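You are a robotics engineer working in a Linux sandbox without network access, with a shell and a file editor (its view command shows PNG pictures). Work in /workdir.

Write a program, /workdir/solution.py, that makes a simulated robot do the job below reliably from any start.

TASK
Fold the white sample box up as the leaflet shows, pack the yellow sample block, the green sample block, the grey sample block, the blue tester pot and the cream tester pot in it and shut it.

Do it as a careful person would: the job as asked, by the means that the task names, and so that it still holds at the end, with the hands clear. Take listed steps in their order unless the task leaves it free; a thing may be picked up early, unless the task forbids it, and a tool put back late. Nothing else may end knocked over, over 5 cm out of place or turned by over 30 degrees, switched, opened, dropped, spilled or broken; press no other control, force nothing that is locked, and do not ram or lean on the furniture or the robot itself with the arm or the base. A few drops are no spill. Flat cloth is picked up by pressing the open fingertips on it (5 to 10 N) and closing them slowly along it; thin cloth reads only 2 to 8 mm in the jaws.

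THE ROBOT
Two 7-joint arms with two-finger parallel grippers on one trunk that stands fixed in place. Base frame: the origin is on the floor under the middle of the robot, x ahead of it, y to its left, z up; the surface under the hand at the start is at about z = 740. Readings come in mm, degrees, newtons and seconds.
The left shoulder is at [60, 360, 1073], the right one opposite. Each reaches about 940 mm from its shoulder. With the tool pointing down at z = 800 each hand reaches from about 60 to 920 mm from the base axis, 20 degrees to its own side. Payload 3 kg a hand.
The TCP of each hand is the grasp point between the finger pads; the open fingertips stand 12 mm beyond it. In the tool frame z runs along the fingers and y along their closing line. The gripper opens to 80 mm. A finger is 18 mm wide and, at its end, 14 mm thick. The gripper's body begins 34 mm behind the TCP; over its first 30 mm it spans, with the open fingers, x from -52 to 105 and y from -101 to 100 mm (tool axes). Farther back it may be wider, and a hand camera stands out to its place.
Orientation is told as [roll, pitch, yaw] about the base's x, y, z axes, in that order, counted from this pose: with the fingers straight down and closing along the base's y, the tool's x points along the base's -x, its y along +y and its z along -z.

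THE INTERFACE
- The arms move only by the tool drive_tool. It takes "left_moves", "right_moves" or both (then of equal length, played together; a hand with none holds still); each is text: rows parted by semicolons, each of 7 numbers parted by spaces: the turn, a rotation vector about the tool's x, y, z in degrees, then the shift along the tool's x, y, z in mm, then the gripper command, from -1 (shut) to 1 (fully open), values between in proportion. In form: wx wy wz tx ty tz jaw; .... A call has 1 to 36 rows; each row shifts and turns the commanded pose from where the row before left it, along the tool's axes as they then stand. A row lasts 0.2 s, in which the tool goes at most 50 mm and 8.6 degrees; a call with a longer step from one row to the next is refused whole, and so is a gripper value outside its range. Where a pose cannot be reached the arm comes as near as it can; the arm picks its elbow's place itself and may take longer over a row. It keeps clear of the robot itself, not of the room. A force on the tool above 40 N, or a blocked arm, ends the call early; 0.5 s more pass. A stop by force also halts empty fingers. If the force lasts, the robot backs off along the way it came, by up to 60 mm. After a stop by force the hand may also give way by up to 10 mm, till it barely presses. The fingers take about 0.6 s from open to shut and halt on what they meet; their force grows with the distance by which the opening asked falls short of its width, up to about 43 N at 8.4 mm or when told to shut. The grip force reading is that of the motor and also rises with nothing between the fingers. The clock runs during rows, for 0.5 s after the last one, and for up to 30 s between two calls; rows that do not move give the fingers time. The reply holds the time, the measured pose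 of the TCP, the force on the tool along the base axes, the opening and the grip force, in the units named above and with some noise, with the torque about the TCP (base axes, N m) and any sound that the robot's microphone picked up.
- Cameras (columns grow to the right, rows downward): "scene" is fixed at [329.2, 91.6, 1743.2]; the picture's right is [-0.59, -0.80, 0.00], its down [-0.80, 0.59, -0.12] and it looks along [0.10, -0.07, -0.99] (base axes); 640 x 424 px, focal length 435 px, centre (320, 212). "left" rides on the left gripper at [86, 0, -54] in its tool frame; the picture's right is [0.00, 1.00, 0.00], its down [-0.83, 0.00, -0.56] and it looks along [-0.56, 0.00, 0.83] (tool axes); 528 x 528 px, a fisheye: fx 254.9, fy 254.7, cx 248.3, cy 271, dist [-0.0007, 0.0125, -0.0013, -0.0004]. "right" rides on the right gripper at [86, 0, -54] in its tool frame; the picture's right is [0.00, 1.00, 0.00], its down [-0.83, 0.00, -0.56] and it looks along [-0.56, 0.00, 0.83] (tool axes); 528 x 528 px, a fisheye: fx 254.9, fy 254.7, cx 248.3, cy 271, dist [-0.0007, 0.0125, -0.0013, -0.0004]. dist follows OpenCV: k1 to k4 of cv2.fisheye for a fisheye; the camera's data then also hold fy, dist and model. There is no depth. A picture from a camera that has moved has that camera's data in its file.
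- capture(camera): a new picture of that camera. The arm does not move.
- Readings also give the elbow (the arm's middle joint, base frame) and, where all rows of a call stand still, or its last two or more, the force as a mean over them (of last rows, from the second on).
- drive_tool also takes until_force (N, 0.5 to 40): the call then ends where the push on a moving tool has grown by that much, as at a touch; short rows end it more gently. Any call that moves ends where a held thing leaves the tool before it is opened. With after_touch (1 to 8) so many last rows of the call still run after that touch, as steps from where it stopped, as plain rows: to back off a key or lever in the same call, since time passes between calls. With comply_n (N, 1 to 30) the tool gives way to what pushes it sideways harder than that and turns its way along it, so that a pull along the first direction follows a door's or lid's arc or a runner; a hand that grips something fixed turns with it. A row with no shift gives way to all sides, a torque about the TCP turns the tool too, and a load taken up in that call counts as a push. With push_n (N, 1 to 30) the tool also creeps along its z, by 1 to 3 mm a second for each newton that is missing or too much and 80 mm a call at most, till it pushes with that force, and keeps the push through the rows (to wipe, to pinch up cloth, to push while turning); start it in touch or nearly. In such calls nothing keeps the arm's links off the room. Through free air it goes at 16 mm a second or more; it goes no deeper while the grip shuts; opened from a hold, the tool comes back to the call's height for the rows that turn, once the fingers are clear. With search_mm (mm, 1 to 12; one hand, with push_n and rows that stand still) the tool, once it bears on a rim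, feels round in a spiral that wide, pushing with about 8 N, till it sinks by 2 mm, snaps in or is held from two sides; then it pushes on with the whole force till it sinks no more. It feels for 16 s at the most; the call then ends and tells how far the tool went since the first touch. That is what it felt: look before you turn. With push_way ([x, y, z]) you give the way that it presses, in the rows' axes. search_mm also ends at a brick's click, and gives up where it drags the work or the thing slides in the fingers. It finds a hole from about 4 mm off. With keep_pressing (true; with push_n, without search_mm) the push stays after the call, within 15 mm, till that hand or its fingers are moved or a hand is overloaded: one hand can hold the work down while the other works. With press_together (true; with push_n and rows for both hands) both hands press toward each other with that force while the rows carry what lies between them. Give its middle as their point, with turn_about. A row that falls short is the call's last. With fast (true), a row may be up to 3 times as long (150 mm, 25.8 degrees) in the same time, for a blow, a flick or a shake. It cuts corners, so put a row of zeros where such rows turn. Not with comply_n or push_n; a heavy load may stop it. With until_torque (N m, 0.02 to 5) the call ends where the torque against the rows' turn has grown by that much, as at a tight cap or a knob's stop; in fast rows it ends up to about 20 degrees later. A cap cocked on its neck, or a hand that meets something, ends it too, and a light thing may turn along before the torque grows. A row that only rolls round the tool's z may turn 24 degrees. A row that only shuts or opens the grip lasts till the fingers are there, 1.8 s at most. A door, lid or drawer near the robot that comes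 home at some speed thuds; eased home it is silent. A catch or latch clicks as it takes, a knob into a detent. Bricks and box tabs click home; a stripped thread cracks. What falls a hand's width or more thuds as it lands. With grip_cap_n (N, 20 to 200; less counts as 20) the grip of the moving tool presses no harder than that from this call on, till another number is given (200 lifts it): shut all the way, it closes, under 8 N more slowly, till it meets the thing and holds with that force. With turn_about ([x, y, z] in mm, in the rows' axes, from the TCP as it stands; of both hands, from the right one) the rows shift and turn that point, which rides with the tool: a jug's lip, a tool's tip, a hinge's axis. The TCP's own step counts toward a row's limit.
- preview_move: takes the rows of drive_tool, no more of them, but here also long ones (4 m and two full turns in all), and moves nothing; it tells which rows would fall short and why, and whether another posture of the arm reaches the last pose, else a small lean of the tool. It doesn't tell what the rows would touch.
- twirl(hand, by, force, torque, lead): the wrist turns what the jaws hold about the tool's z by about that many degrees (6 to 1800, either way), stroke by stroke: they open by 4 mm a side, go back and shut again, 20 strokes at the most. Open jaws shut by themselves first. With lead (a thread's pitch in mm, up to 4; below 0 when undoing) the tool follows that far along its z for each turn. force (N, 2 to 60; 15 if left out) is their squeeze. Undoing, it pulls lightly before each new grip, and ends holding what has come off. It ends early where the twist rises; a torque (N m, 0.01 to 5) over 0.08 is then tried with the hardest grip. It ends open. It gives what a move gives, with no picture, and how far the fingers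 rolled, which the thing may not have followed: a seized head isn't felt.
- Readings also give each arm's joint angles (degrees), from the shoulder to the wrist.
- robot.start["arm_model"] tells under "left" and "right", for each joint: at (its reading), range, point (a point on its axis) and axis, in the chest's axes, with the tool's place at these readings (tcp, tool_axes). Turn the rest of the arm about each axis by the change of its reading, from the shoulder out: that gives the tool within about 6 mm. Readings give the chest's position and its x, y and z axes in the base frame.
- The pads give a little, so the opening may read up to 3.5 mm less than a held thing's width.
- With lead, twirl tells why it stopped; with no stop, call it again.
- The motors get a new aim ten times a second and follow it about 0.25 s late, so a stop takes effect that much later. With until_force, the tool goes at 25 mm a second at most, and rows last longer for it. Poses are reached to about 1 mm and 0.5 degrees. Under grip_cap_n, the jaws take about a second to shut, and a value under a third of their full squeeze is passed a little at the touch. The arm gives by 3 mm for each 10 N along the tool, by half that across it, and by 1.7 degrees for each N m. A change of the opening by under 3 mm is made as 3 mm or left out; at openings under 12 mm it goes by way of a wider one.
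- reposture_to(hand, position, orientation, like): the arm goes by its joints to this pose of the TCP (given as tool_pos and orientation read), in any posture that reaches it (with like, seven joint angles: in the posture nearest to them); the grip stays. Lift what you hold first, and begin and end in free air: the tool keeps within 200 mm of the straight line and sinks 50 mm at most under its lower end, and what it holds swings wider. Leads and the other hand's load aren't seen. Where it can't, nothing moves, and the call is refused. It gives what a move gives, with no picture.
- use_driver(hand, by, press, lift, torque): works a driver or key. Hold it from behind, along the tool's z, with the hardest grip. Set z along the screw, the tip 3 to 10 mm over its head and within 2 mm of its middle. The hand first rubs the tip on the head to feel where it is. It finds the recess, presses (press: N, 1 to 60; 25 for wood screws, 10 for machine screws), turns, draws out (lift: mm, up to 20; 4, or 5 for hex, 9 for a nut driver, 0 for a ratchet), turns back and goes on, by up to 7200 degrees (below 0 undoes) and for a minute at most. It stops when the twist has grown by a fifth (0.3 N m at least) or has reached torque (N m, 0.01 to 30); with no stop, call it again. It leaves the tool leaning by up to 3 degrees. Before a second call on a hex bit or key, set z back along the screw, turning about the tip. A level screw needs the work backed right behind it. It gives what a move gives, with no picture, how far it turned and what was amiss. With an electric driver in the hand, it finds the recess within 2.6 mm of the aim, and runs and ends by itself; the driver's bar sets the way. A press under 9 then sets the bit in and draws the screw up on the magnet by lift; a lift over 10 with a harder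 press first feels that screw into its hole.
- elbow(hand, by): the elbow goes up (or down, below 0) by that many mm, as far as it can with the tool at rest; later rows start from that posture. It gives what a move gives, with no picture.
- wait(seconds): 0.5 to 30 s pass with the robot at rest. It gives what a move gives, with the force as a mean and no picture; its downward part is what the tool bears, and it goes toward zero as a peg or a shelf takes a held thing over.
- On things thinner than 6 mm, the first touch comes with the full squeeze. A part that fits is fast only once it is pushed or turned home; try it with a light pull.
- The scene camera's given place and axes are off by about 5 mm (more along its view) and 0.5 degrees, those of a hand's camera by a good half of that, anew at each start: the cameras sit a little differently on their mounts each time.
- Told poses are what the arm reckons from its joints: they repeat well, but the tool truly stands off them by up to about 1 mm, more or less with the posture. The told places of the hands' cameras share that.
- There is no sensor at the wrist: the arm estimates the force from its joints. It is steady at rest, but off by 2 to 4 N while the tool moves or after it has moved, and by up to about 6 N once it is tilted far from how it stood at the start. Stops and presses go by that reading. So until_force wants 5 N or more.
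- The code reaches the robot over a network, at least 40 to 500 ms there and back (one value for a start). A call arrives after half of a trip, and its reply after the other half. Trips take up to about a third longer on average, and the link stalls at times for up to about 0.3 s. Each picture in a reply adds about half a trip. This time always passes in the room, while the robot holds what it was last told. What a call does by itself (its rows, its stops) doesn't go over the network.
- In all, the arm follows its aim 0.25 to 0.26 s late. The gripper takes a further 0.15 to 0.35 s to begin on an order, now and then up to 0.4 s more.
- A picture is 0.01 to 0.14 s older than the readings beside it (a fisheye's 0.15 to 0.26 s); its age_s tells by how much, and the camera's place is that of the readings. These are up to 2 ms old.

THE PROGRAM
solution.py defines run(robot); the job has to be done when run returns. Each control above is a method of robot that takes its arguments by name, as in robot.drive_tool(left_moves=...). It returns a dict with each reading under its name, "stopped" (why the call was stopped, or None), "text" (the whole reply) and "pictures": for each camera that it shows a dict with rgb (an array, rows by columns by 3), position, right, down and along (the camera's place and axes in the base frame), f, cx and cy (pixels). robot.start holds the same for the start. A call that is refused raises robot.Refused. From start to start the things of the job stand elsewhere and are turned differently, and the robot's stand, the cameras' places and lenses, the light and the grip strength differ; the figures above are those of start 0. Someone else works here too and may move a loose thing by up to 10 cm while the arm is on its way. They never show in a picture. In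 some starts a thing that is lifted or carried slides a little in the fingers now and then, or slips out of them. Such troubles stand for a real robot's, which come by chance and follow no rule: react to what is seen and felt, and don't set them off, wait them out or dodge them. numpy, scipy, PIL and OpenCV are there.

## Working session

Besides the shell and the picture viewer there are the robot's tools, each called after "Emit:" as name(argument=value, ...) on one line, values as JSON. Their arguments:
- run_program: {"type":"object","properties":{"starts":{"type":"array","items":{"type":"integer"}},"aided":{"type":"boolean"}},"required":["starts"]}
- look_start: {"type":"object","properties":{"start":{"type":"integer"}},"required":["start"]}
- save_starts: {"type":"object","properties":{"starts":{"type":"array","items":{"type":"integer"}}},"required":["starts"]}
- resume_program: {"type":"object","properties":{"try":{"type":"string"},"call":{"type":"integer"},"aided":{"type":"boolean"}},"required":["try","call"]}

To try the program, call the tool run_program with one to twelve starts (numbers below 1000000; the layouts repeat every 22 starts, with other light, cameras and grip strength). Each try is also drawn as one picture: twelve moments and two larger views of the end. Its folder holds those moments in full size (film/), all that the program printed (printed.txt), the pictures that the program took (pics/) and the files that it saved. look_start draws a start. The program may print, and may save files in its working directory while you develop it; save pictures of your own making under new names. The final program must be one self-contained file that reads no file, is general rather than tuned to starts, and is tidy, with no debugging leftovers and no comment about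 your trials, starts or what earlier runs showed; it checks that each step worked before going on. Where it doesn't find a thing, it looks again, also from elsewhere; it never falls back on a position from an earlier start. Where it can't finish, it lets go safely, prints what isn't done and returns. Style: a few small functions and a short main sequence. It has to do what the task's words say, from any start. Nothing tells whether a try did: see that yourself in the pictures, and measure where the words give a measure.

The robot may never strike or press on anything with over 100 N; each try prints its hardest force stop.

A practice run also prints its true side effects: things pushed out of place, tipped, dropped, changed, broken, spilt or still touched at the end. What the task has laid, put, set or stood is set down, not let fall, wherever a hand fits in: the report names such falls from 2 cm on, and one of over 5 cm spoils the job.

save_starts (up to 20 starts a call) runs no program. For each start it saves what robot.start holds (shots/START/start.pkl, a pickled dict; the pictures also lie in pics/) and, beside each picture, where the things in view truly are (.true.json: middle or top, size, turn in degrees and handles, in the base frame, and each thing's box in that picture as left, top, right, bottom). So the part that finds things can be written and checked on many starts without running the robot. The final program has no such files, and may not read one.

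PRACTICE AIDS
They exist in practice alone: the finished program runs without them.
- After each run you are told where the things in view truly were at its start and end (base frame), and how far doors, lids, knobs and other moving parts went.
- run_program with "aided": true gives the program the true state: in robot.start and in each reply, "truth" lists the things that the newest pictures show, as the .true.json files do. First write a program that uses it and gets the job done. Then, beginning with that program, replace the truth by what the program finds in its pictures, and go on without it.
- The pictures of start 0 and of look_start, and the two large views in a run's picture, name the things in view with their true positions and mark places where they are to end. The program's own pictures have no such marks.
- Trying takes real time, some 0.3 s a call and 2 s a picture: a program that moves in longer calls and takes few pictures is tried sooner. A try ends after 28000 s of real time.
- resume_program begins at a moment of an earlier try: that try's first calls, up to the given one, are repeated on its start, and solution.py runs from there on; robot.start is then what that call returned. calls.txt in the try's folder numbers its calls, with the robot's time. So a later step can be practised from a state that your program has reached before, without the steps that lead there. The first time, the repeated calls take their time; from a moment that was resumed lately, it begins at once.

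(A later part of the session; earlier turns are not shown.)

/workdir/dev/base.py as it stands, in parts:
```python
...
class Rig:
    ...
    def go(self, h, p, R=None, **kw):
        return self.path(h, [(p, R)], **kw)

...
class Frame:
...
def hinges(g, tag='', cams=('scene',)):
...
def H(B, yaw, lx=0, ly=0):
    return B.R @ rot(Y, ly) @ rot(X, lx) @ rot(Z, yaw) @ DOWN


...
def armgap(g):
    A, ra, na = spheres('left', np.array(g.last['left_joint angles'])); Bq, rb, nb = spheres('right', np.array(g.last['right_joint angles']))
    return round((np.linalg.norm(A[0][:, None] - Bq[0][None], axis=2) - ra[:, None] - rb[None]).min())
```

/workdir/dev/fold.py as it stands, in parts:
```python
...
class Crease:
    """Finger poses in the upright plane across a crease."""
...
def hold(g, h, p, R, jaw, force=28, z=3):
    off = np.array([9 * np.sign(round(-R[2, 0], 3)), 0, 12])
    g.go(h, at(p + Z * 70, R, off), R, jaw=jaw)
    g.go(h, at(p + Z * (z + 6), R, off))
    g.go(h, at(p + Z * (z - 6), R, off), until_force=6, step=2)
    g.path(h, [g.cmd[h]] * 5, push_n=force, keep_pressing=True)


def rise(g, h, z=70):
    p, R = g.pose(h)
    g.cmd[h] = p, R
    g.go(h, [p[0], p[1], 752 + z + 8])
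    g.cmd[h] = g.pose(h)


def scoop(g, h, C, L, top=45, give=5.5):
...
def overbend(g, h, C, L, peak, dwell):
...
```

```bash
cd /workdir; ls; ls runs | tail -5; cat dev/base.py
```

```text
dev
pics
runs
shots
solution.py
start0
truth.py
v
022_start4
023_start4
024_start4
025_start4
026_start4
import numpy as np
import cv2
from scipy.spatial.transform import Rotation as Rot

DOWN = np.diag([-1.0, 1.0, -1.0])
QUIET = False
HANDS = ('left', 'right')
np.set_printoptions(precision=1, suppress=True, linewidth=200)


def rot(axis, deg):
    return Rot.from_rotvec(np.asarray(axis, float) * np.radians(deg)).as_matrix()


def ori(rpy):
    return Rot.from_euler('xyz', rpy, degrees=True).as_matrix() @ DOWN

X, Y, Z = np.eye(3)

class Rig:
    def __init__(self, robot):
        self.robot = robot
        self.last = robot.start
        self.cmd = {h: self.pose(h) for h in HANDS}
        self.jaw = {h: robot.start[h + '_gripper_width'] for h in HANDS}

    def pose(self, h):
        return np.array(self.last[h + '_tool_pos'], float), ori(self.last[h + '_orientation'])

    def force(self, h):
        return np.array(self.last[h + '_wrist_force'])

    def rows(self, h, path, step, turn):
        p0, R0 = self.cmd[h]
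        out = []
        for p, R in path:
            p = np.asarray(p, float)
            R = R0 if R is None else R
            rv = Rot.from_matrix(R0.T @ R).as_rotvec()
            n = int(max(1, np.ceil(np.linalg.norm(p - p0) / step), np.ceil(np.degrees(np.linalg.norm(rv)) / turn)))
            Rk = R0
            for k in range(n):
                out.append(list(np.degrees(rv) / n) + list(Rk.T @ (p - p0) / n) + [min(1, self.jaw[h] / 40 - 1)])
                Rk = Rk @ Rot.from_rotvec(rv / n).as_matrix()
            p0, R0 = p, R
        self.cmd[h] = p0, R0
        return out

    def path(self, h, path, jaw=None, step=45, turn=8, **kw):
        if jaw is not None:
            self.jaw[h] = jaw
        rows = self.rows(h, path, step, turn)
        for i in range(0, len(rows), 36):
            txt = ';'.join(' '.join('%.3f' % v for v in r) for r in rows[i:i + 36])
            self.last = self.robot.drive_tool(**{h + '_moves': txt}, **kw)
            for l in self.last['text'].split('\n'):
                if not l.startswith(('left_', 'right_', 'time_s', 'chest', 'left joints', 'right joints', 'stops so')) and 'as much as was asked' not in l:
                    QUIET or print('  >>', l)
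            if self.last['stopped']:
                self.cmd[h] = self.pose(h)
                break
        return self.last

    def go(self, h, p, R=None, **kw):
        return self.path(h, [(p, R)], **kw)

    def say(self, h, tag='', B=None):
        p, R = self.pose(h)
        f = self.force(h)
        if B is not None:
            p, f = B.R.T @ (p - B.o), B.R.T @ f
        print(tag, h[0], 'p', p, 'F', f, 'w', self.last[h + '_gripper_width'], 'g', self.last[h + '_finger_force'], [l for l in self.last['text'].split('\n') if 'sound' in l.lower() or 'heard' in l.lower()] or '')


class Frame:
    def __init__(self, x, y, yaw):
        self.o = np.array([x, y, 740.0])
        self.R = rot(Z, yaw)

    def __call__(self, x, y, z):
        return self.o + self.R @ np.array([x, y, z], float)


def tbox(r):
    for t in r['truth']:
        if t['name'] == 'white sample box':
            return Frame(t['centre'][0], t['centre'][1], t['yaw'])


def hinges(g, tag='', cams=('scene',)):
    T = {}
    for c in cams:
        r = g.robot.capture(camera=c)
        T.update({t['name']: t for t in r['truth']})
    b = T.get('white sample box')
    print(tag, 'BOX', b and (b['centre'], b['yaw'], b['tilt']), ' '.join('%s=%.0f' % (''.join(w[0] for w in n[17:].split()), t['now']) for n, t in T.items() if n.startswith('white sample box') and abs(t.get('now', 0)) > .5))
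    return T


def H(B, yaw, lx=0, ly=0):
    return B.R @ rot(Y, ly) @ rot(X, lx) @ rot(Z, yaw) @ DOWN


def at(pt, R, off):
    return np.asarray(pt) - R @ np.asarray(off, float)


def pick_posture(h, p, R, ey):
    Q = postures(h, np.array(p, float), R)
    E = frames(Q)[1][0]
    margin = np.minimum(Q - LIM[:, 0], LIM[:, 1] - Q).min(1)
    return Q[np.argmin(np.abs(E[:, 1] + ey) + 1000 * (E[:, 2] < 1100) + 1000 * (Q[:, 5] < 5) + 1000 * (np.abs(Q[:, 4]) > 120) + 20 * np.maximum(0, 12 - margin))]


def repo(g, h, p, R, ey=400):
    q = pick_posture(h, p, R, ey)
    g.last = g.robot.reposture_to(hand=h, position=list(map(float, p)), orientation=Rot.from_matrix(R @ DOWN).as_euler('xyz', degrees=True).tolist(), like=q.tolist())
    g.cmd[h] = np.array(p, float), R
    g.cmd[h] = g.pose(h)


def armgap(g):
    A, ra, na = spheres('left', np.array(g.last['left_joint angles'])); Bq, rb, nb = spheres('right', np.array(g.last['right_joint angles']))
    return round((np.linalg.norm(A[0][:, None] - Bq[0][None], axis=2) - ra[:, None] - rb[None]).min())
```

```bash
cd /workdir; cat dev/fold.py; echo ------; cat dev/t12.py; echo -----; cat dev/t15.py; echo ----; cat dev/t16.py
```

```text
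from math import sin, cos, radians


def cs(a):
    return cos(radians(a)), sin(radians(a))


class Crease:
    """Finger poses in the upright plane across a crease."""
    def __init__(self, B, x, y, out, R):
        self.o, self.u, self.R = B(x, y, 0), B.R @ np.array([*out, 0.0]), R
        self.off = np.array([9 * np.sign(round(-R[2, 0], 3)), -14 * np.sign(R[:, 1] @ self.u), 12])

    def at(self, u, z):
        return self.o + self.u * u + Z * z - self.R @ self.off, self.R

    def arc(self, a, r, back=0):
        c, s = cs(a)
        return self.at(r * c + back * s, 1.5 + r * s - back * c)

    def read(self, g, h):
        p, R = g.pose(h)
        d = p + R @ self.off - self.o
        return d @ self.u, d[2]


def hold(g, h, p, R, jaw, force=28, z=3):
    off = np.array([9 * np.sign(round(-R[2, 0], 3)), 0, 12])
    g.go(h, at(p + Z * 70, R, off), R, jaw=jaw)
    g.go(h, at(p + Z * (z + 6), R, off))
    g.go(h, at(p + Z * (z - 6), R, off), until_force=6, step=2)
    g.path(h, [g.cmd[h]] * 5, push_n=force, keep_pressing=True)


def rise(g, h, z=70):
    p, R = g.pose(h)
    g.cmd[h] = p, R
    g.go(h, [p[0], p[1], 752 + z + 8])
    g.cmd[h] = g.pose(h)


def scoop(g, h, C, L, top=45, give=5.5):
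    g.path(h, [C.at(L + 8, 65), C.at(L + 8, 5)], jaw=0)
    g.go(h, *C.at(L + 8, -4), until_force=5, step=2)
    z0 = C.read(g, h)[1]
    aim = L - give - 1
    for _ in range(4):
        g.go(h, *C.at(aim, z0 - 1.5), step=4)
        e = C.read(g, h)[0]
        if e - aim > give - .5:
            break
        aim -= 1.3 * (give - e + aim)
    pre = e - aim + 2
    e += 2
    f = g.force(h) @ C.u
    def arc(a):
        c, s = cs(a)
        return C.at(e - L + (L - pre) * c, z0 + (L - pre + pre * c) * s)
    A = np.degrees(np.cumsum([1.6, 2.4] + [3.3] * 60) / L)
    g.path(h, [arc(a) for a in A[A < top + 2]])
    c, s = cs(top)
    print('scoop z0 %.1f edge %.1f pre %.1f f %.1f end %.1f' % (z0, e, pre, f, g.force(h) @ (C.u * c + Z * s)))
    g.path(h, [C.at((L + 6) * c, (L + 6) * s), C.at(L + 8, (L + 6) * s)], step=10)


def lift(C, L, low, end=80):
    way = [C.at(L + 8, 2)]
    for a in range(10, end + 1, 7):
        c, s = cs(a)
        way.append(C.at((L - 4) * c, max(2, (L - 3) * s - low - 5 * a / 90)))
    return way


def overbend(g, h, C, L, peak, dwell):
    way = lift(C, L, 6)
    g.go(h, *way[0], jaw=0)
    way += [C.arc(a, L - 9, 1.5) for a in [*range(90, peak, 8), peak]]
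    g.path(h, way, step=8)
    print('over', g.force(h))
    g.robot.wait(seconds=dwell)
    g.path(h, [C.arc(a, L - 9, 1.5) for a in range(peak, 70, -20)] + [C.at(15, L + 15)], step=15)


def grip(g, h, width, **kw):
    g.path(h, [g.cmd[h]] * 3, jaw=width, **kw)


def ear(g, h, B, sx, sy, peak=146, tilt=82):
    r = 40 if sy < 0 else 36
    def P(a, up=41):
        T = rot(Y, sx * (90 - tilt)) @ rot(Z, sx * sy * a)
        return B(*(np.array([sx * 81.5, sy * 78.3, 1.5]) + T @ [0, sy * r, up])), B.R @ T @ rot(Z, -90 * sx * sy) @ DOWN
    g.path(h, [(P(0, 90)[0], H(B, 0)), P(0, 90), P(0)], jaw=50, turn=8.5)
    grip(g, h, 0, grip_cap_n=20)
    w = g.last[h + '_gripper_width']
    g.path(h, [P(a) for a in np.linspace(0, peak, 20)[1:]])
    print('ear w', w, g.last[h + '_gripper_width'], g.force(h), g.last[h + '_ft_torque'], 'q7', g.last[h + '_joint angles'][6])
    g.robot.wait(seconds=10)
    g.path(h, [P(a) for a in np.linspace(peak, 85, 9)[1:]])
    grip(g, h, 25)
    g.go(h, *P(85, 90))


def front(g, F, K, B, x=45):
    R = H(B, 180)
    C = Crease(B, x, -81.5, (0, -1), R)
    g.go(F, *C.at(115, 80), jaw=0)
    scoop(g, F, C, 101, top=45, give=5)
    hinges(g, 'scooped', ALL)
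    way = lift(C, 101, 10, 87)
    g.go(F, *way[0])
    g.path(F, way, step=12)
    hinges(g, 'up %s gap %d' % (g.force(F), armgap(g)), ALL)
    def edge(a, r=33):
        c, s = cs(a)
        c2, s2 = cs(2 * a)
        return -81.5 + 6.6 * s + r * s2 - 1.5 * c2, 48.8 + 6.6 * c + r * c2 + 1.5 * s2
    g.path(F, [(B(x, edge(a)[0] - 14, edge(a)[1] + 12), R) for a in range(0, 40, 5)], step=8)
    hinges(g, 'over %s' % g.force(F), ALL)
    y, z = edge(35)
    for w in (16, 32, 50):
        g.path(F, [(B(x, y - 14 - w / 2, z + 12), R)] * 3, jaw=w)
    hinges(g, 'open %s' % g.force(F), ALL)
    for a, w in ((42, 50), (48, 52), (54, 51), (60, 41), (66, 35), (72, 29), (78, 22), (84, 15), (88, 8)):
        y, z = edge(a)
        g.path(F, [(B(x, y - w / 2, z + 12), R)] * 3, jaw=w)
        hinges(g, 'a %d %s w %.1f' % (a, g.force(F), g.last[F + '_gripper_width']), (F,))
    g.path(F, [(B(x, -78.2, 29), R)] * 3, jaw=0, grip_cap_n=200); g.say(F, 'squeeze', B)
    hinges(g, 'shut', ALL)
    grip(g, F, 60)
    g.go(F, B(x, -100, 150))
    hinges(g, 'free', ALL)
------
ALL = ('left', 'right', 'scene')
def run(robot):
    g = Rig(robot)
    B = tbox(robot.start)
    F, K = 'right', 'left'
    RF, RK = H(B, 90, 15), H(B, -90, -5)
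    repo(g, K, B(0, 120, 200), RK, 450)
    repo(g, F, B(100, -100, 200), RF, 450)
    for s in (1, -1):
        hold(g, K, B(-34 * s, 57, 0), RK, 64)
        g.go(F, B(s * 130, -70, 80))
        C = Crease(B, s * 81.5, -28, (s, 0), RF)
        scoop(g, F, C, 47)
        overbend(g, F, C, 47, 153, 28)
        g.go(F, B(s * 100, -90, 90))
        rise(g, K)
        hinges(g, 'side gap %d' % armgap(g), ('left', 'scene'))
    hold(g, K, B(0, 255, 0), H(B, -90, -10), 80)
    for sy in (-1, 1):
        for sx in (1, -1):
            ear(g, F, B, sx, sy)
    g.go(F, B(0, -200, 150), H(B, 90))
    rise(g, K)
    hinges(g, 'end', ALL)
-----
ALL = ('left', 'right', 'scene')
def run(robot):
    g = Rig(robot)
    B = Frame(427, 2.3, -3)
    F, K = 'right', 'left'
    g.go(K, B(-12, 80, 120), H(B, 0))
    hold(g, K, B(-12, 80, 0), H(B, 0), 80)
    front(g, F, K, B)
----
ALL = ('left', 'right', 'scene')
def run(robot):
    g = Rig(robot)
    B = Frame(427.5, 2.6, -3)
    F, K = 'right', 'left'
    R = H(B, 180); x = 45
    def do(tag, y, z, w, lx=0):
        g.path(F, [(B(x, y, z + 12), H(B, 180, lx))] * 4, jaw=w, grip_cap_n=200); g.say(F, tag, B); hinges(g, '   ', (F,))
    do('loose', -78.2, 15, 16)
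    do('shut', -78.2, 15, 0)
    do('down', -78.2, 8, 0)
    do('loose', -78.2, 15, 16)
    do('open', -78.2, 15, 40)
    print(g.last['text'][-300:])
```

```bash
cd /workdir; cat dev/ik.py; cat dev/cam.py; cat truth.py; ls dev; cat runs/026_start4/printed.txt | tail -40; tail -15 runs/026_start4/calls.txt
```

```text
import numpy as np
from scipy.spatial.transform import Rotation as Rot
LIM = np.array([[-164, 164], [-99, 99], [-164, 164], [6, 174], [-164, 164], [-33, 179], [-209, 119.]])
S = np.array([60, -360, 1073.])
def rr(ax, a):
    return Rot.from_rotvec(np.multiply.outer(np.radians(a), np.eye(3)[ax])).as_matrix()
def mir(h):
    return np.diag([1., -1 if h == 'left' else 1, 1])
def frames(q):
    q = np.atleast_2d(q)
    R3 = rr(2, q[:, 0]) @ rr(1, q[:, 1]) @ rr(2, q[:, 2]); R4 = R3 @ rr(1, q[:, 3]); R5 = R4 @ rr(2, q[:, 4]); R6 = R5 @ rr(1, q[:, 5]); R7 = R6 @ rr(2, q[:, 6])
    E = S + R3 @ [82.5, 0, 316]; W = E + R4 @ [-82.5, 0, 384]; T = W + R6 @ [-88, 0, 207]
    return (S, R3), (E, R4), (W, R5), (W, R6), (T, R7)
def postures(h, p, R, step=3):
    M = mir(h); p = M @ p; R = M @ R @ M
    q7 = np.tile(np.arange(-209, 119., step), 2); sg = np.repeat([1, -1], len(q7) // 2)
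    R6 = R @ rr(2, -q7); d = p - R6 @ [-88, 0, 207] - S
    L1, L2 = np.hypot(82.5, 316), np.hypot(82.5, 384)
    with np.errstate(invalid='ignore'):
        q4 = np.degrees(np.arccos(((d * d).sum(1) - L1 ** 2 - L2 ** 2) / (2 * L1 * L2)) + np.arctan(82.5 / 316) + np.arctan(82.5 / 384))
        c, s = np.cos(np.radians(q4)), np.sin(np.radians(q4))
        a, b = 82.5 * c - 316 * s - 82.5, 82.5 * s + 316 * c + 384
        dx, dz = (d * R6[:, :, 0]).sum(1), (d * R6[:, :, 2]).sum(1)
        t = np.arctan2(dx, dz) + sg * np.arccos(b / np.hypot(dx, dz))
    ok = np.isfinite(t)
    if not ok.any(): return np.zeros((0, 7))
    q7, q4, a, b, d, t, R6 = (v[ok] for v in (q7, q4, a, b, d, t, R6))
    q6 = (-np.degrees(t) + 90) % 360 - 90
    R5 = R6 @ rr(1, -q6); f = R5[:, :, 2]; x4 = (d - b[:, None] * f) / a[:, None]
    q5 = np.degrees(np.arctan2(-(x4 * R5[:, :, 1]).sum(1), (x4 * R5[:, :, 0]).sum(1)))
    R3 = R5 @ rr(2, -q5) @ rr(1, -q4)
    q = np.column_stack([Rot.from_matrix(R3).as_euler('ZYZ', degrees=True), q4, q5, q6, q7])
    return q[((q > LIM[:, 0]) & (q < LIM[:, 1])).all(1)]
CAPS = [(0, (0, 0, 0), (0, 0, 250), 65, 'upper'), (1, (0, -55, 0), (0, 55, 0), 60, 'elbow'), (2, (0, 0, -310), (0, 0, -200), 58, 'fore'),
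        (2, (0, 45, -190), (0, 85, 0), 46, 'plate'), (3, (0, -5, 0), (-88, 0, 0), 50, 'l6'), (3, (-88, 0, -35), (-88, 0, 75), 46, 'l7')]
def spheres(h, q, n=6):
    F = frames(q); P = []; r = []; nm = []
    for k, a, b, rad, name in CAPS:
        for v in np.linspace(a, b, n):
            P.append(F[k][0] + F[k][1] @ v); r.append(rad); nm.append(name)
    return np.stack(P, 1) @ mir(h), np.array(r), nm

import cv2,json,numpy as np
def loadpic(f):
    d=json.load(open(f[:-4]+'.json')); d={k:(np.array(v) if isinstance(v,list) else v) for k,v in d.items()}
    d['rgb']=cv2.imread(f)[:,:,::-1].copy(); return d
def project(c,P):
    P=np.asarray(P,float)-c['position']
    x,y,z=P@c['right'],P@c['down'],P@c['along']
    if c.get('model')=='fisheye':
        r=np.hypot(x,y)+1e-9; t=np.arctan2(r,z); k=c['dist']
        td=t*(1+k[0]*t**2+k[1]*t**4+k[2]*t**6+k[3]*t**8)
        return np.stack([c['cx']+c['f']*td*x/r,c['cy']+c['fy']*td*y/r],-1)
    return np.stack([c['cx']+c['f']*x/z,c['cy']+c['f']*y/z],-1)
def ortho(c,o,u,v,w,h,s):
    a,b=np.meshgrid(np.arange(int(w*s))/s,np.arange(int(h*s))/s)
    P=np.asarray(o)+a[...,None]*np.asarray(u)+b[...,None]*np.asarray(v)
    q=project(c,P).astype(np.float32)
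    return cv2.remap(c['rgb'],q[...,0],q[...,1],cv2.INTER_CUBIC)
import json,glob
def load(s):
    T={}
    for c in ('scene','left','right'):
        for t in json.load(open(f'/workdir/shots/{s}/pics/000_{c}.true.json'))['things']:
            T.setdefault(t['name'],t)
    return T
base.py
cal.py
cam.py
fold.py
ik.py
kin.py
t1.py
t10.py
t11.py
t12.py
t13.py
t14.py
t15.py
t16.py
t2.py
t3.py
t3b.py
t4.py
t5.py
t6.py
t7.py
t8.py
t9.py
loose r p [ 44.9 -78.7  26.7] F [ 1.1 -1.6  1.9] w 16.2 g 0.1 
    BOX ([428.0, 3.0, 742.0], -3.0, 0) rfe=90 lbe=83 fw=90 iw=109 wt=70 rbe=85 rs=88 ls=88
shut r p [ 44.9 -78.7  26.6] F [ 1.3 -1.4  2.4] w 9.3 g 37.8 
    BOX ([428.0, 3.0, 742.0], -3.0, 0) rfe=90 lbe=83 iw=107 fw=90 wt=73 rbe=85 rs=88 ls=88
down r p [ 45.  -78.5  26.5] F [-3.1 -4.9 20. ] w 9.3 g 37.5 
    BOX ([429.0, 3.0, 742.0], -3.0, 0) rfe=90 lbe=83 iw=107 fw=90 wt=73 rbe=85 rs=88 ls=88
loose r p [ 45.1 -78.4  26.5] F [ 0.8 -1.2  2.4] w 16.2 g 0.1 
    BOX ([429.0, 3.0, 742.0], -3.0, 0) rfe=90 lbe=83 fw=90 iw=104 wt=75 rbe=85 rs=88 ls=88
open r p [ 45.1 -78.4  26.5] F [ 0.8 -1.2  2.3] w 40.2 g 0.0 
    BOX ([429.0, 3.0, 742.0], -3.0, 0) rfe=90 lbe=83 iw=104 fw=90 wt=75 rbe=85 rs=88 ls=88
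_joint angles: [53.7, 28.5, -15.5, 135.0, 24.0, 18.8, -159.7]
right_elbow: [208.3, -195.0, 1312.9]
right joints allow a turn about the tool's z of: [70.0, -110.0]
chest position: [-0.0, -0.0, 1073.1]
chest axes: [[1.0, 0.0, 0.0], [0.0, 1.0, 0.0], [0.0, 0.0, 1.0]]
stops so far: 1, the hardest at 40 N
125 314.8 s capture
126 316.4 s drive_tool
127 316.6 s capture
128 318.7 s drive_tool
129 318.9 s capture
130 320.6 s drive_tool
131 320.8 s capture
132 322.9 s drive_tool
133 323.1 s capture
134 324.8 s drive_tool
135 325.0 s capture
136 326.6 s drive_tool
137 326.9 s capture
138 328.9 s drive_tool
139 329.2 s capture
```

View /workdir/v/leaf.png

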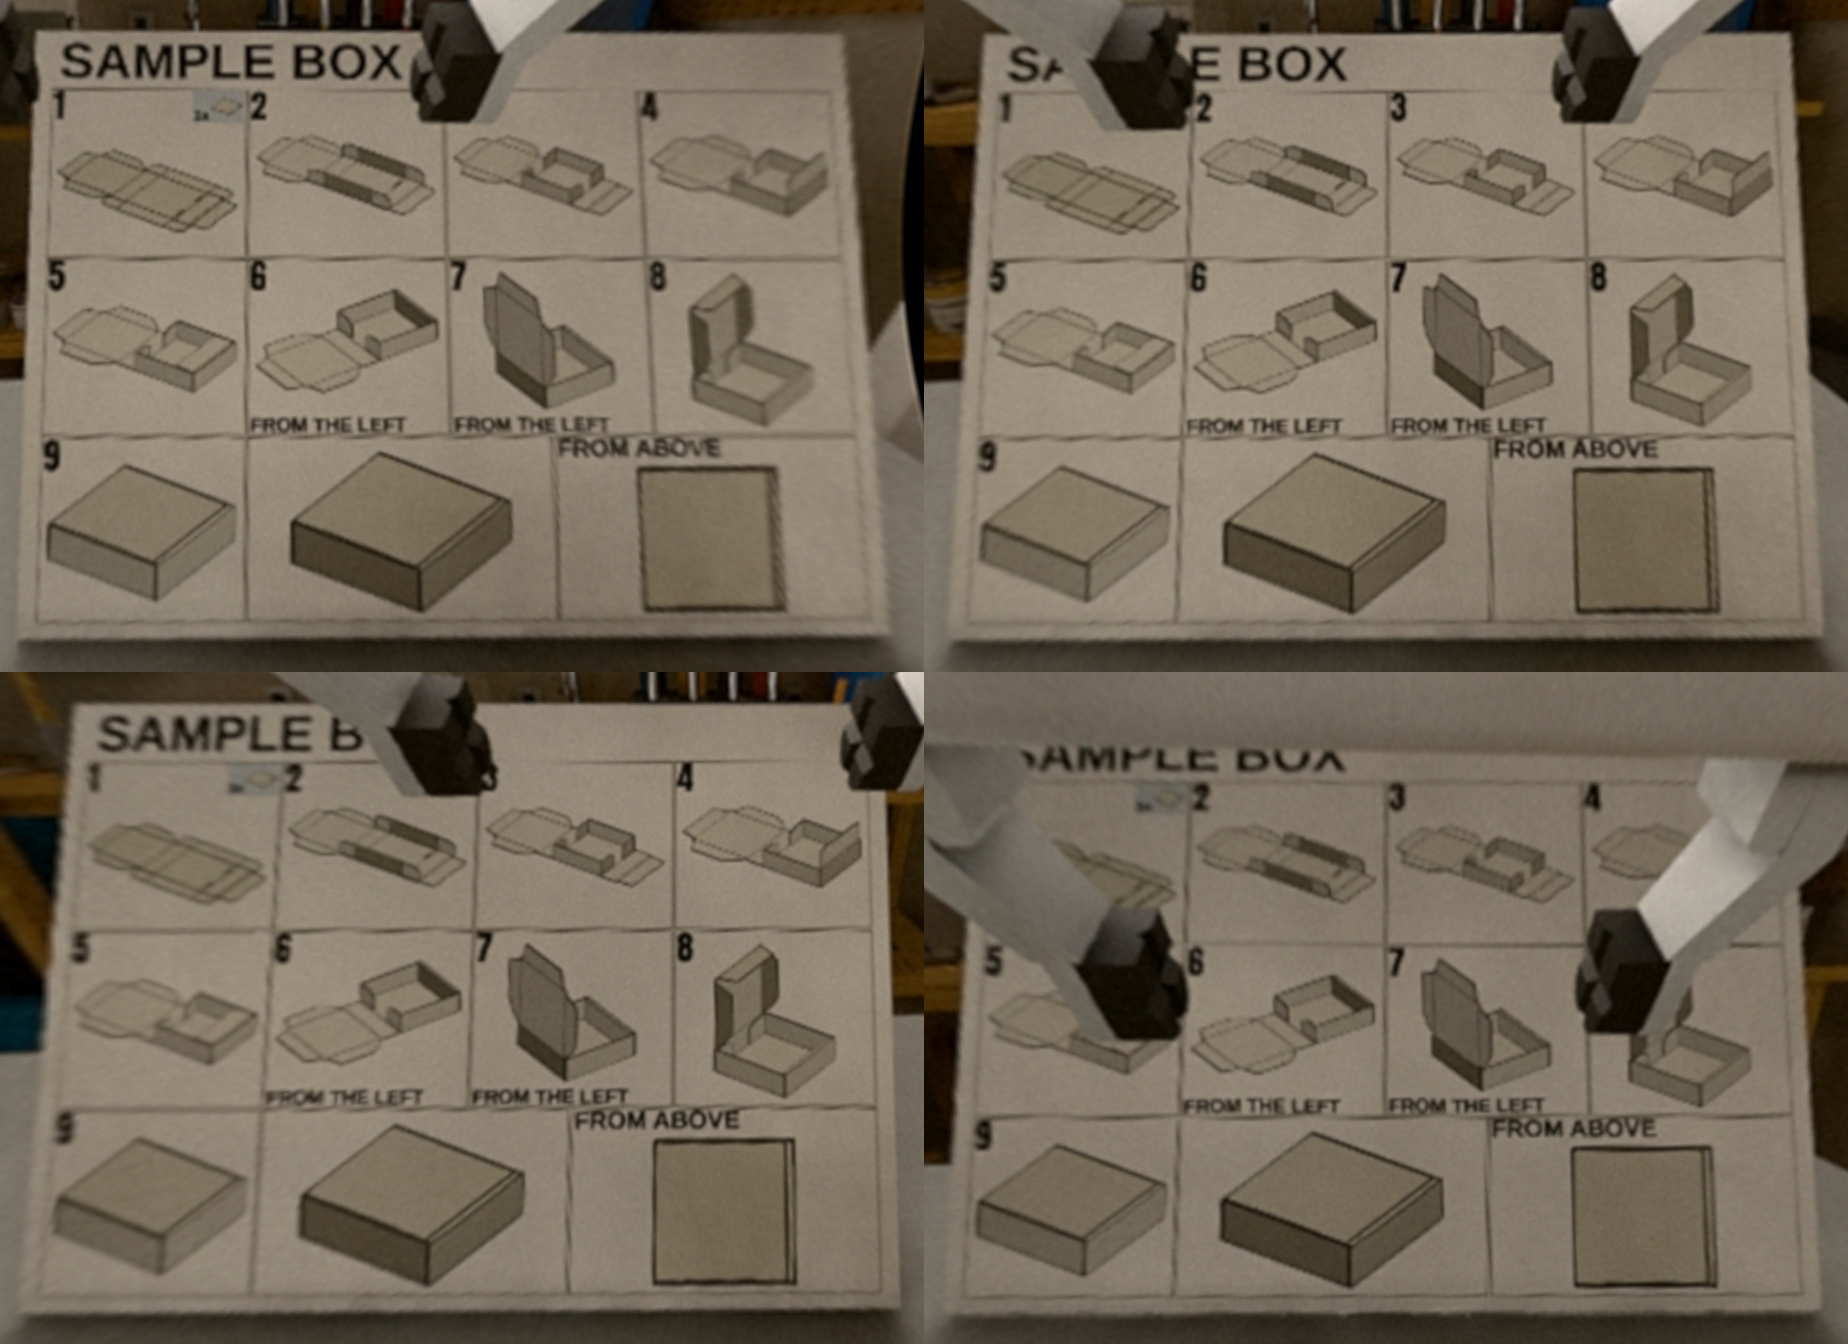

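View /workdir/runs/026_start4/film.png

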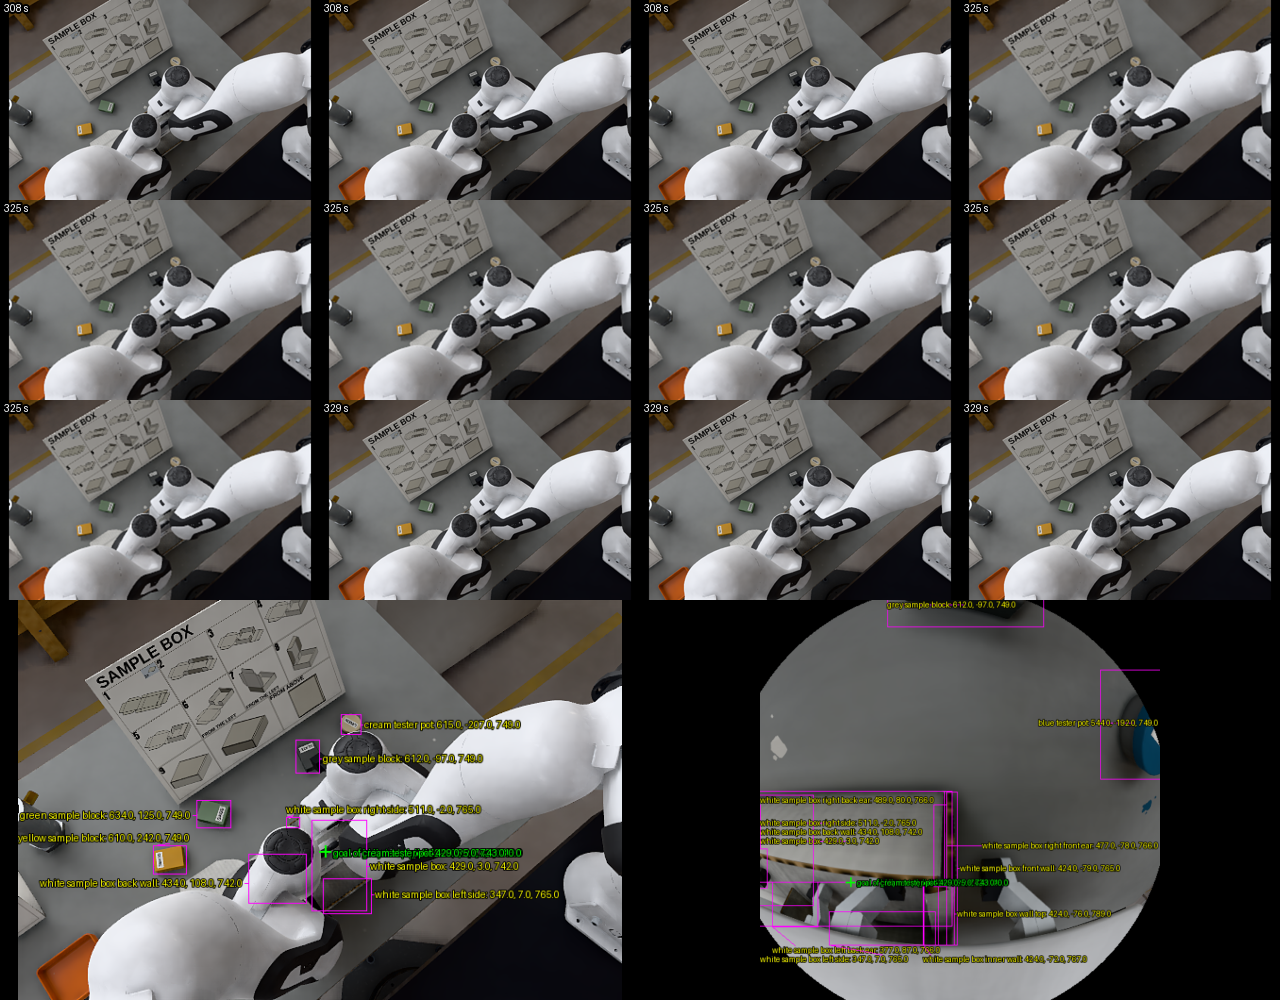

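```bash
cd /workdir; cat > dev/t17.py <<'E'
ALL = ('left', 'right', 'scene')
def run(robot):
    g = Rig(robot)
    B = Frame(429, 3, -3)
    F, K = 'right', 'left'
    rise(g, F, 120); rise(g, K, 120)
    g.go(K, B(0, 300, 140), H(B, -90, -15))
    g.go(F, B(0, -60, 140), H(B, 90))
    g.robot.capture(camera='left'); g.robot.capture(camera='right')
    hinges(g, 'start', ALL)
    RK = H(B, -90, -15)
    hold(g, F, B(0, 152, 0), H(B, 90), 44)
    for s in (1, -1):
        g.go(K, B(s * 120, 290, 80))
        C = Crease(B, s * 77, 228, (s, 0), RK)
        scoop(g, K, C, 38, give=4.5)
        hinges(g, 'scooped', ALL)
        overbend(g, K, C, 38, 168, 15)
        g.go(K, B(s * 100, 300, 90))
        hinges(g, 'wing gap %d' % armgap(g), ALL)
    rise(g, F)
    hinges(g, 'end', ALL)
E
cat dev/base.py dev/ik.py dev/fold.py dev/t17.py > solution.py
```

```text
(no output)
```

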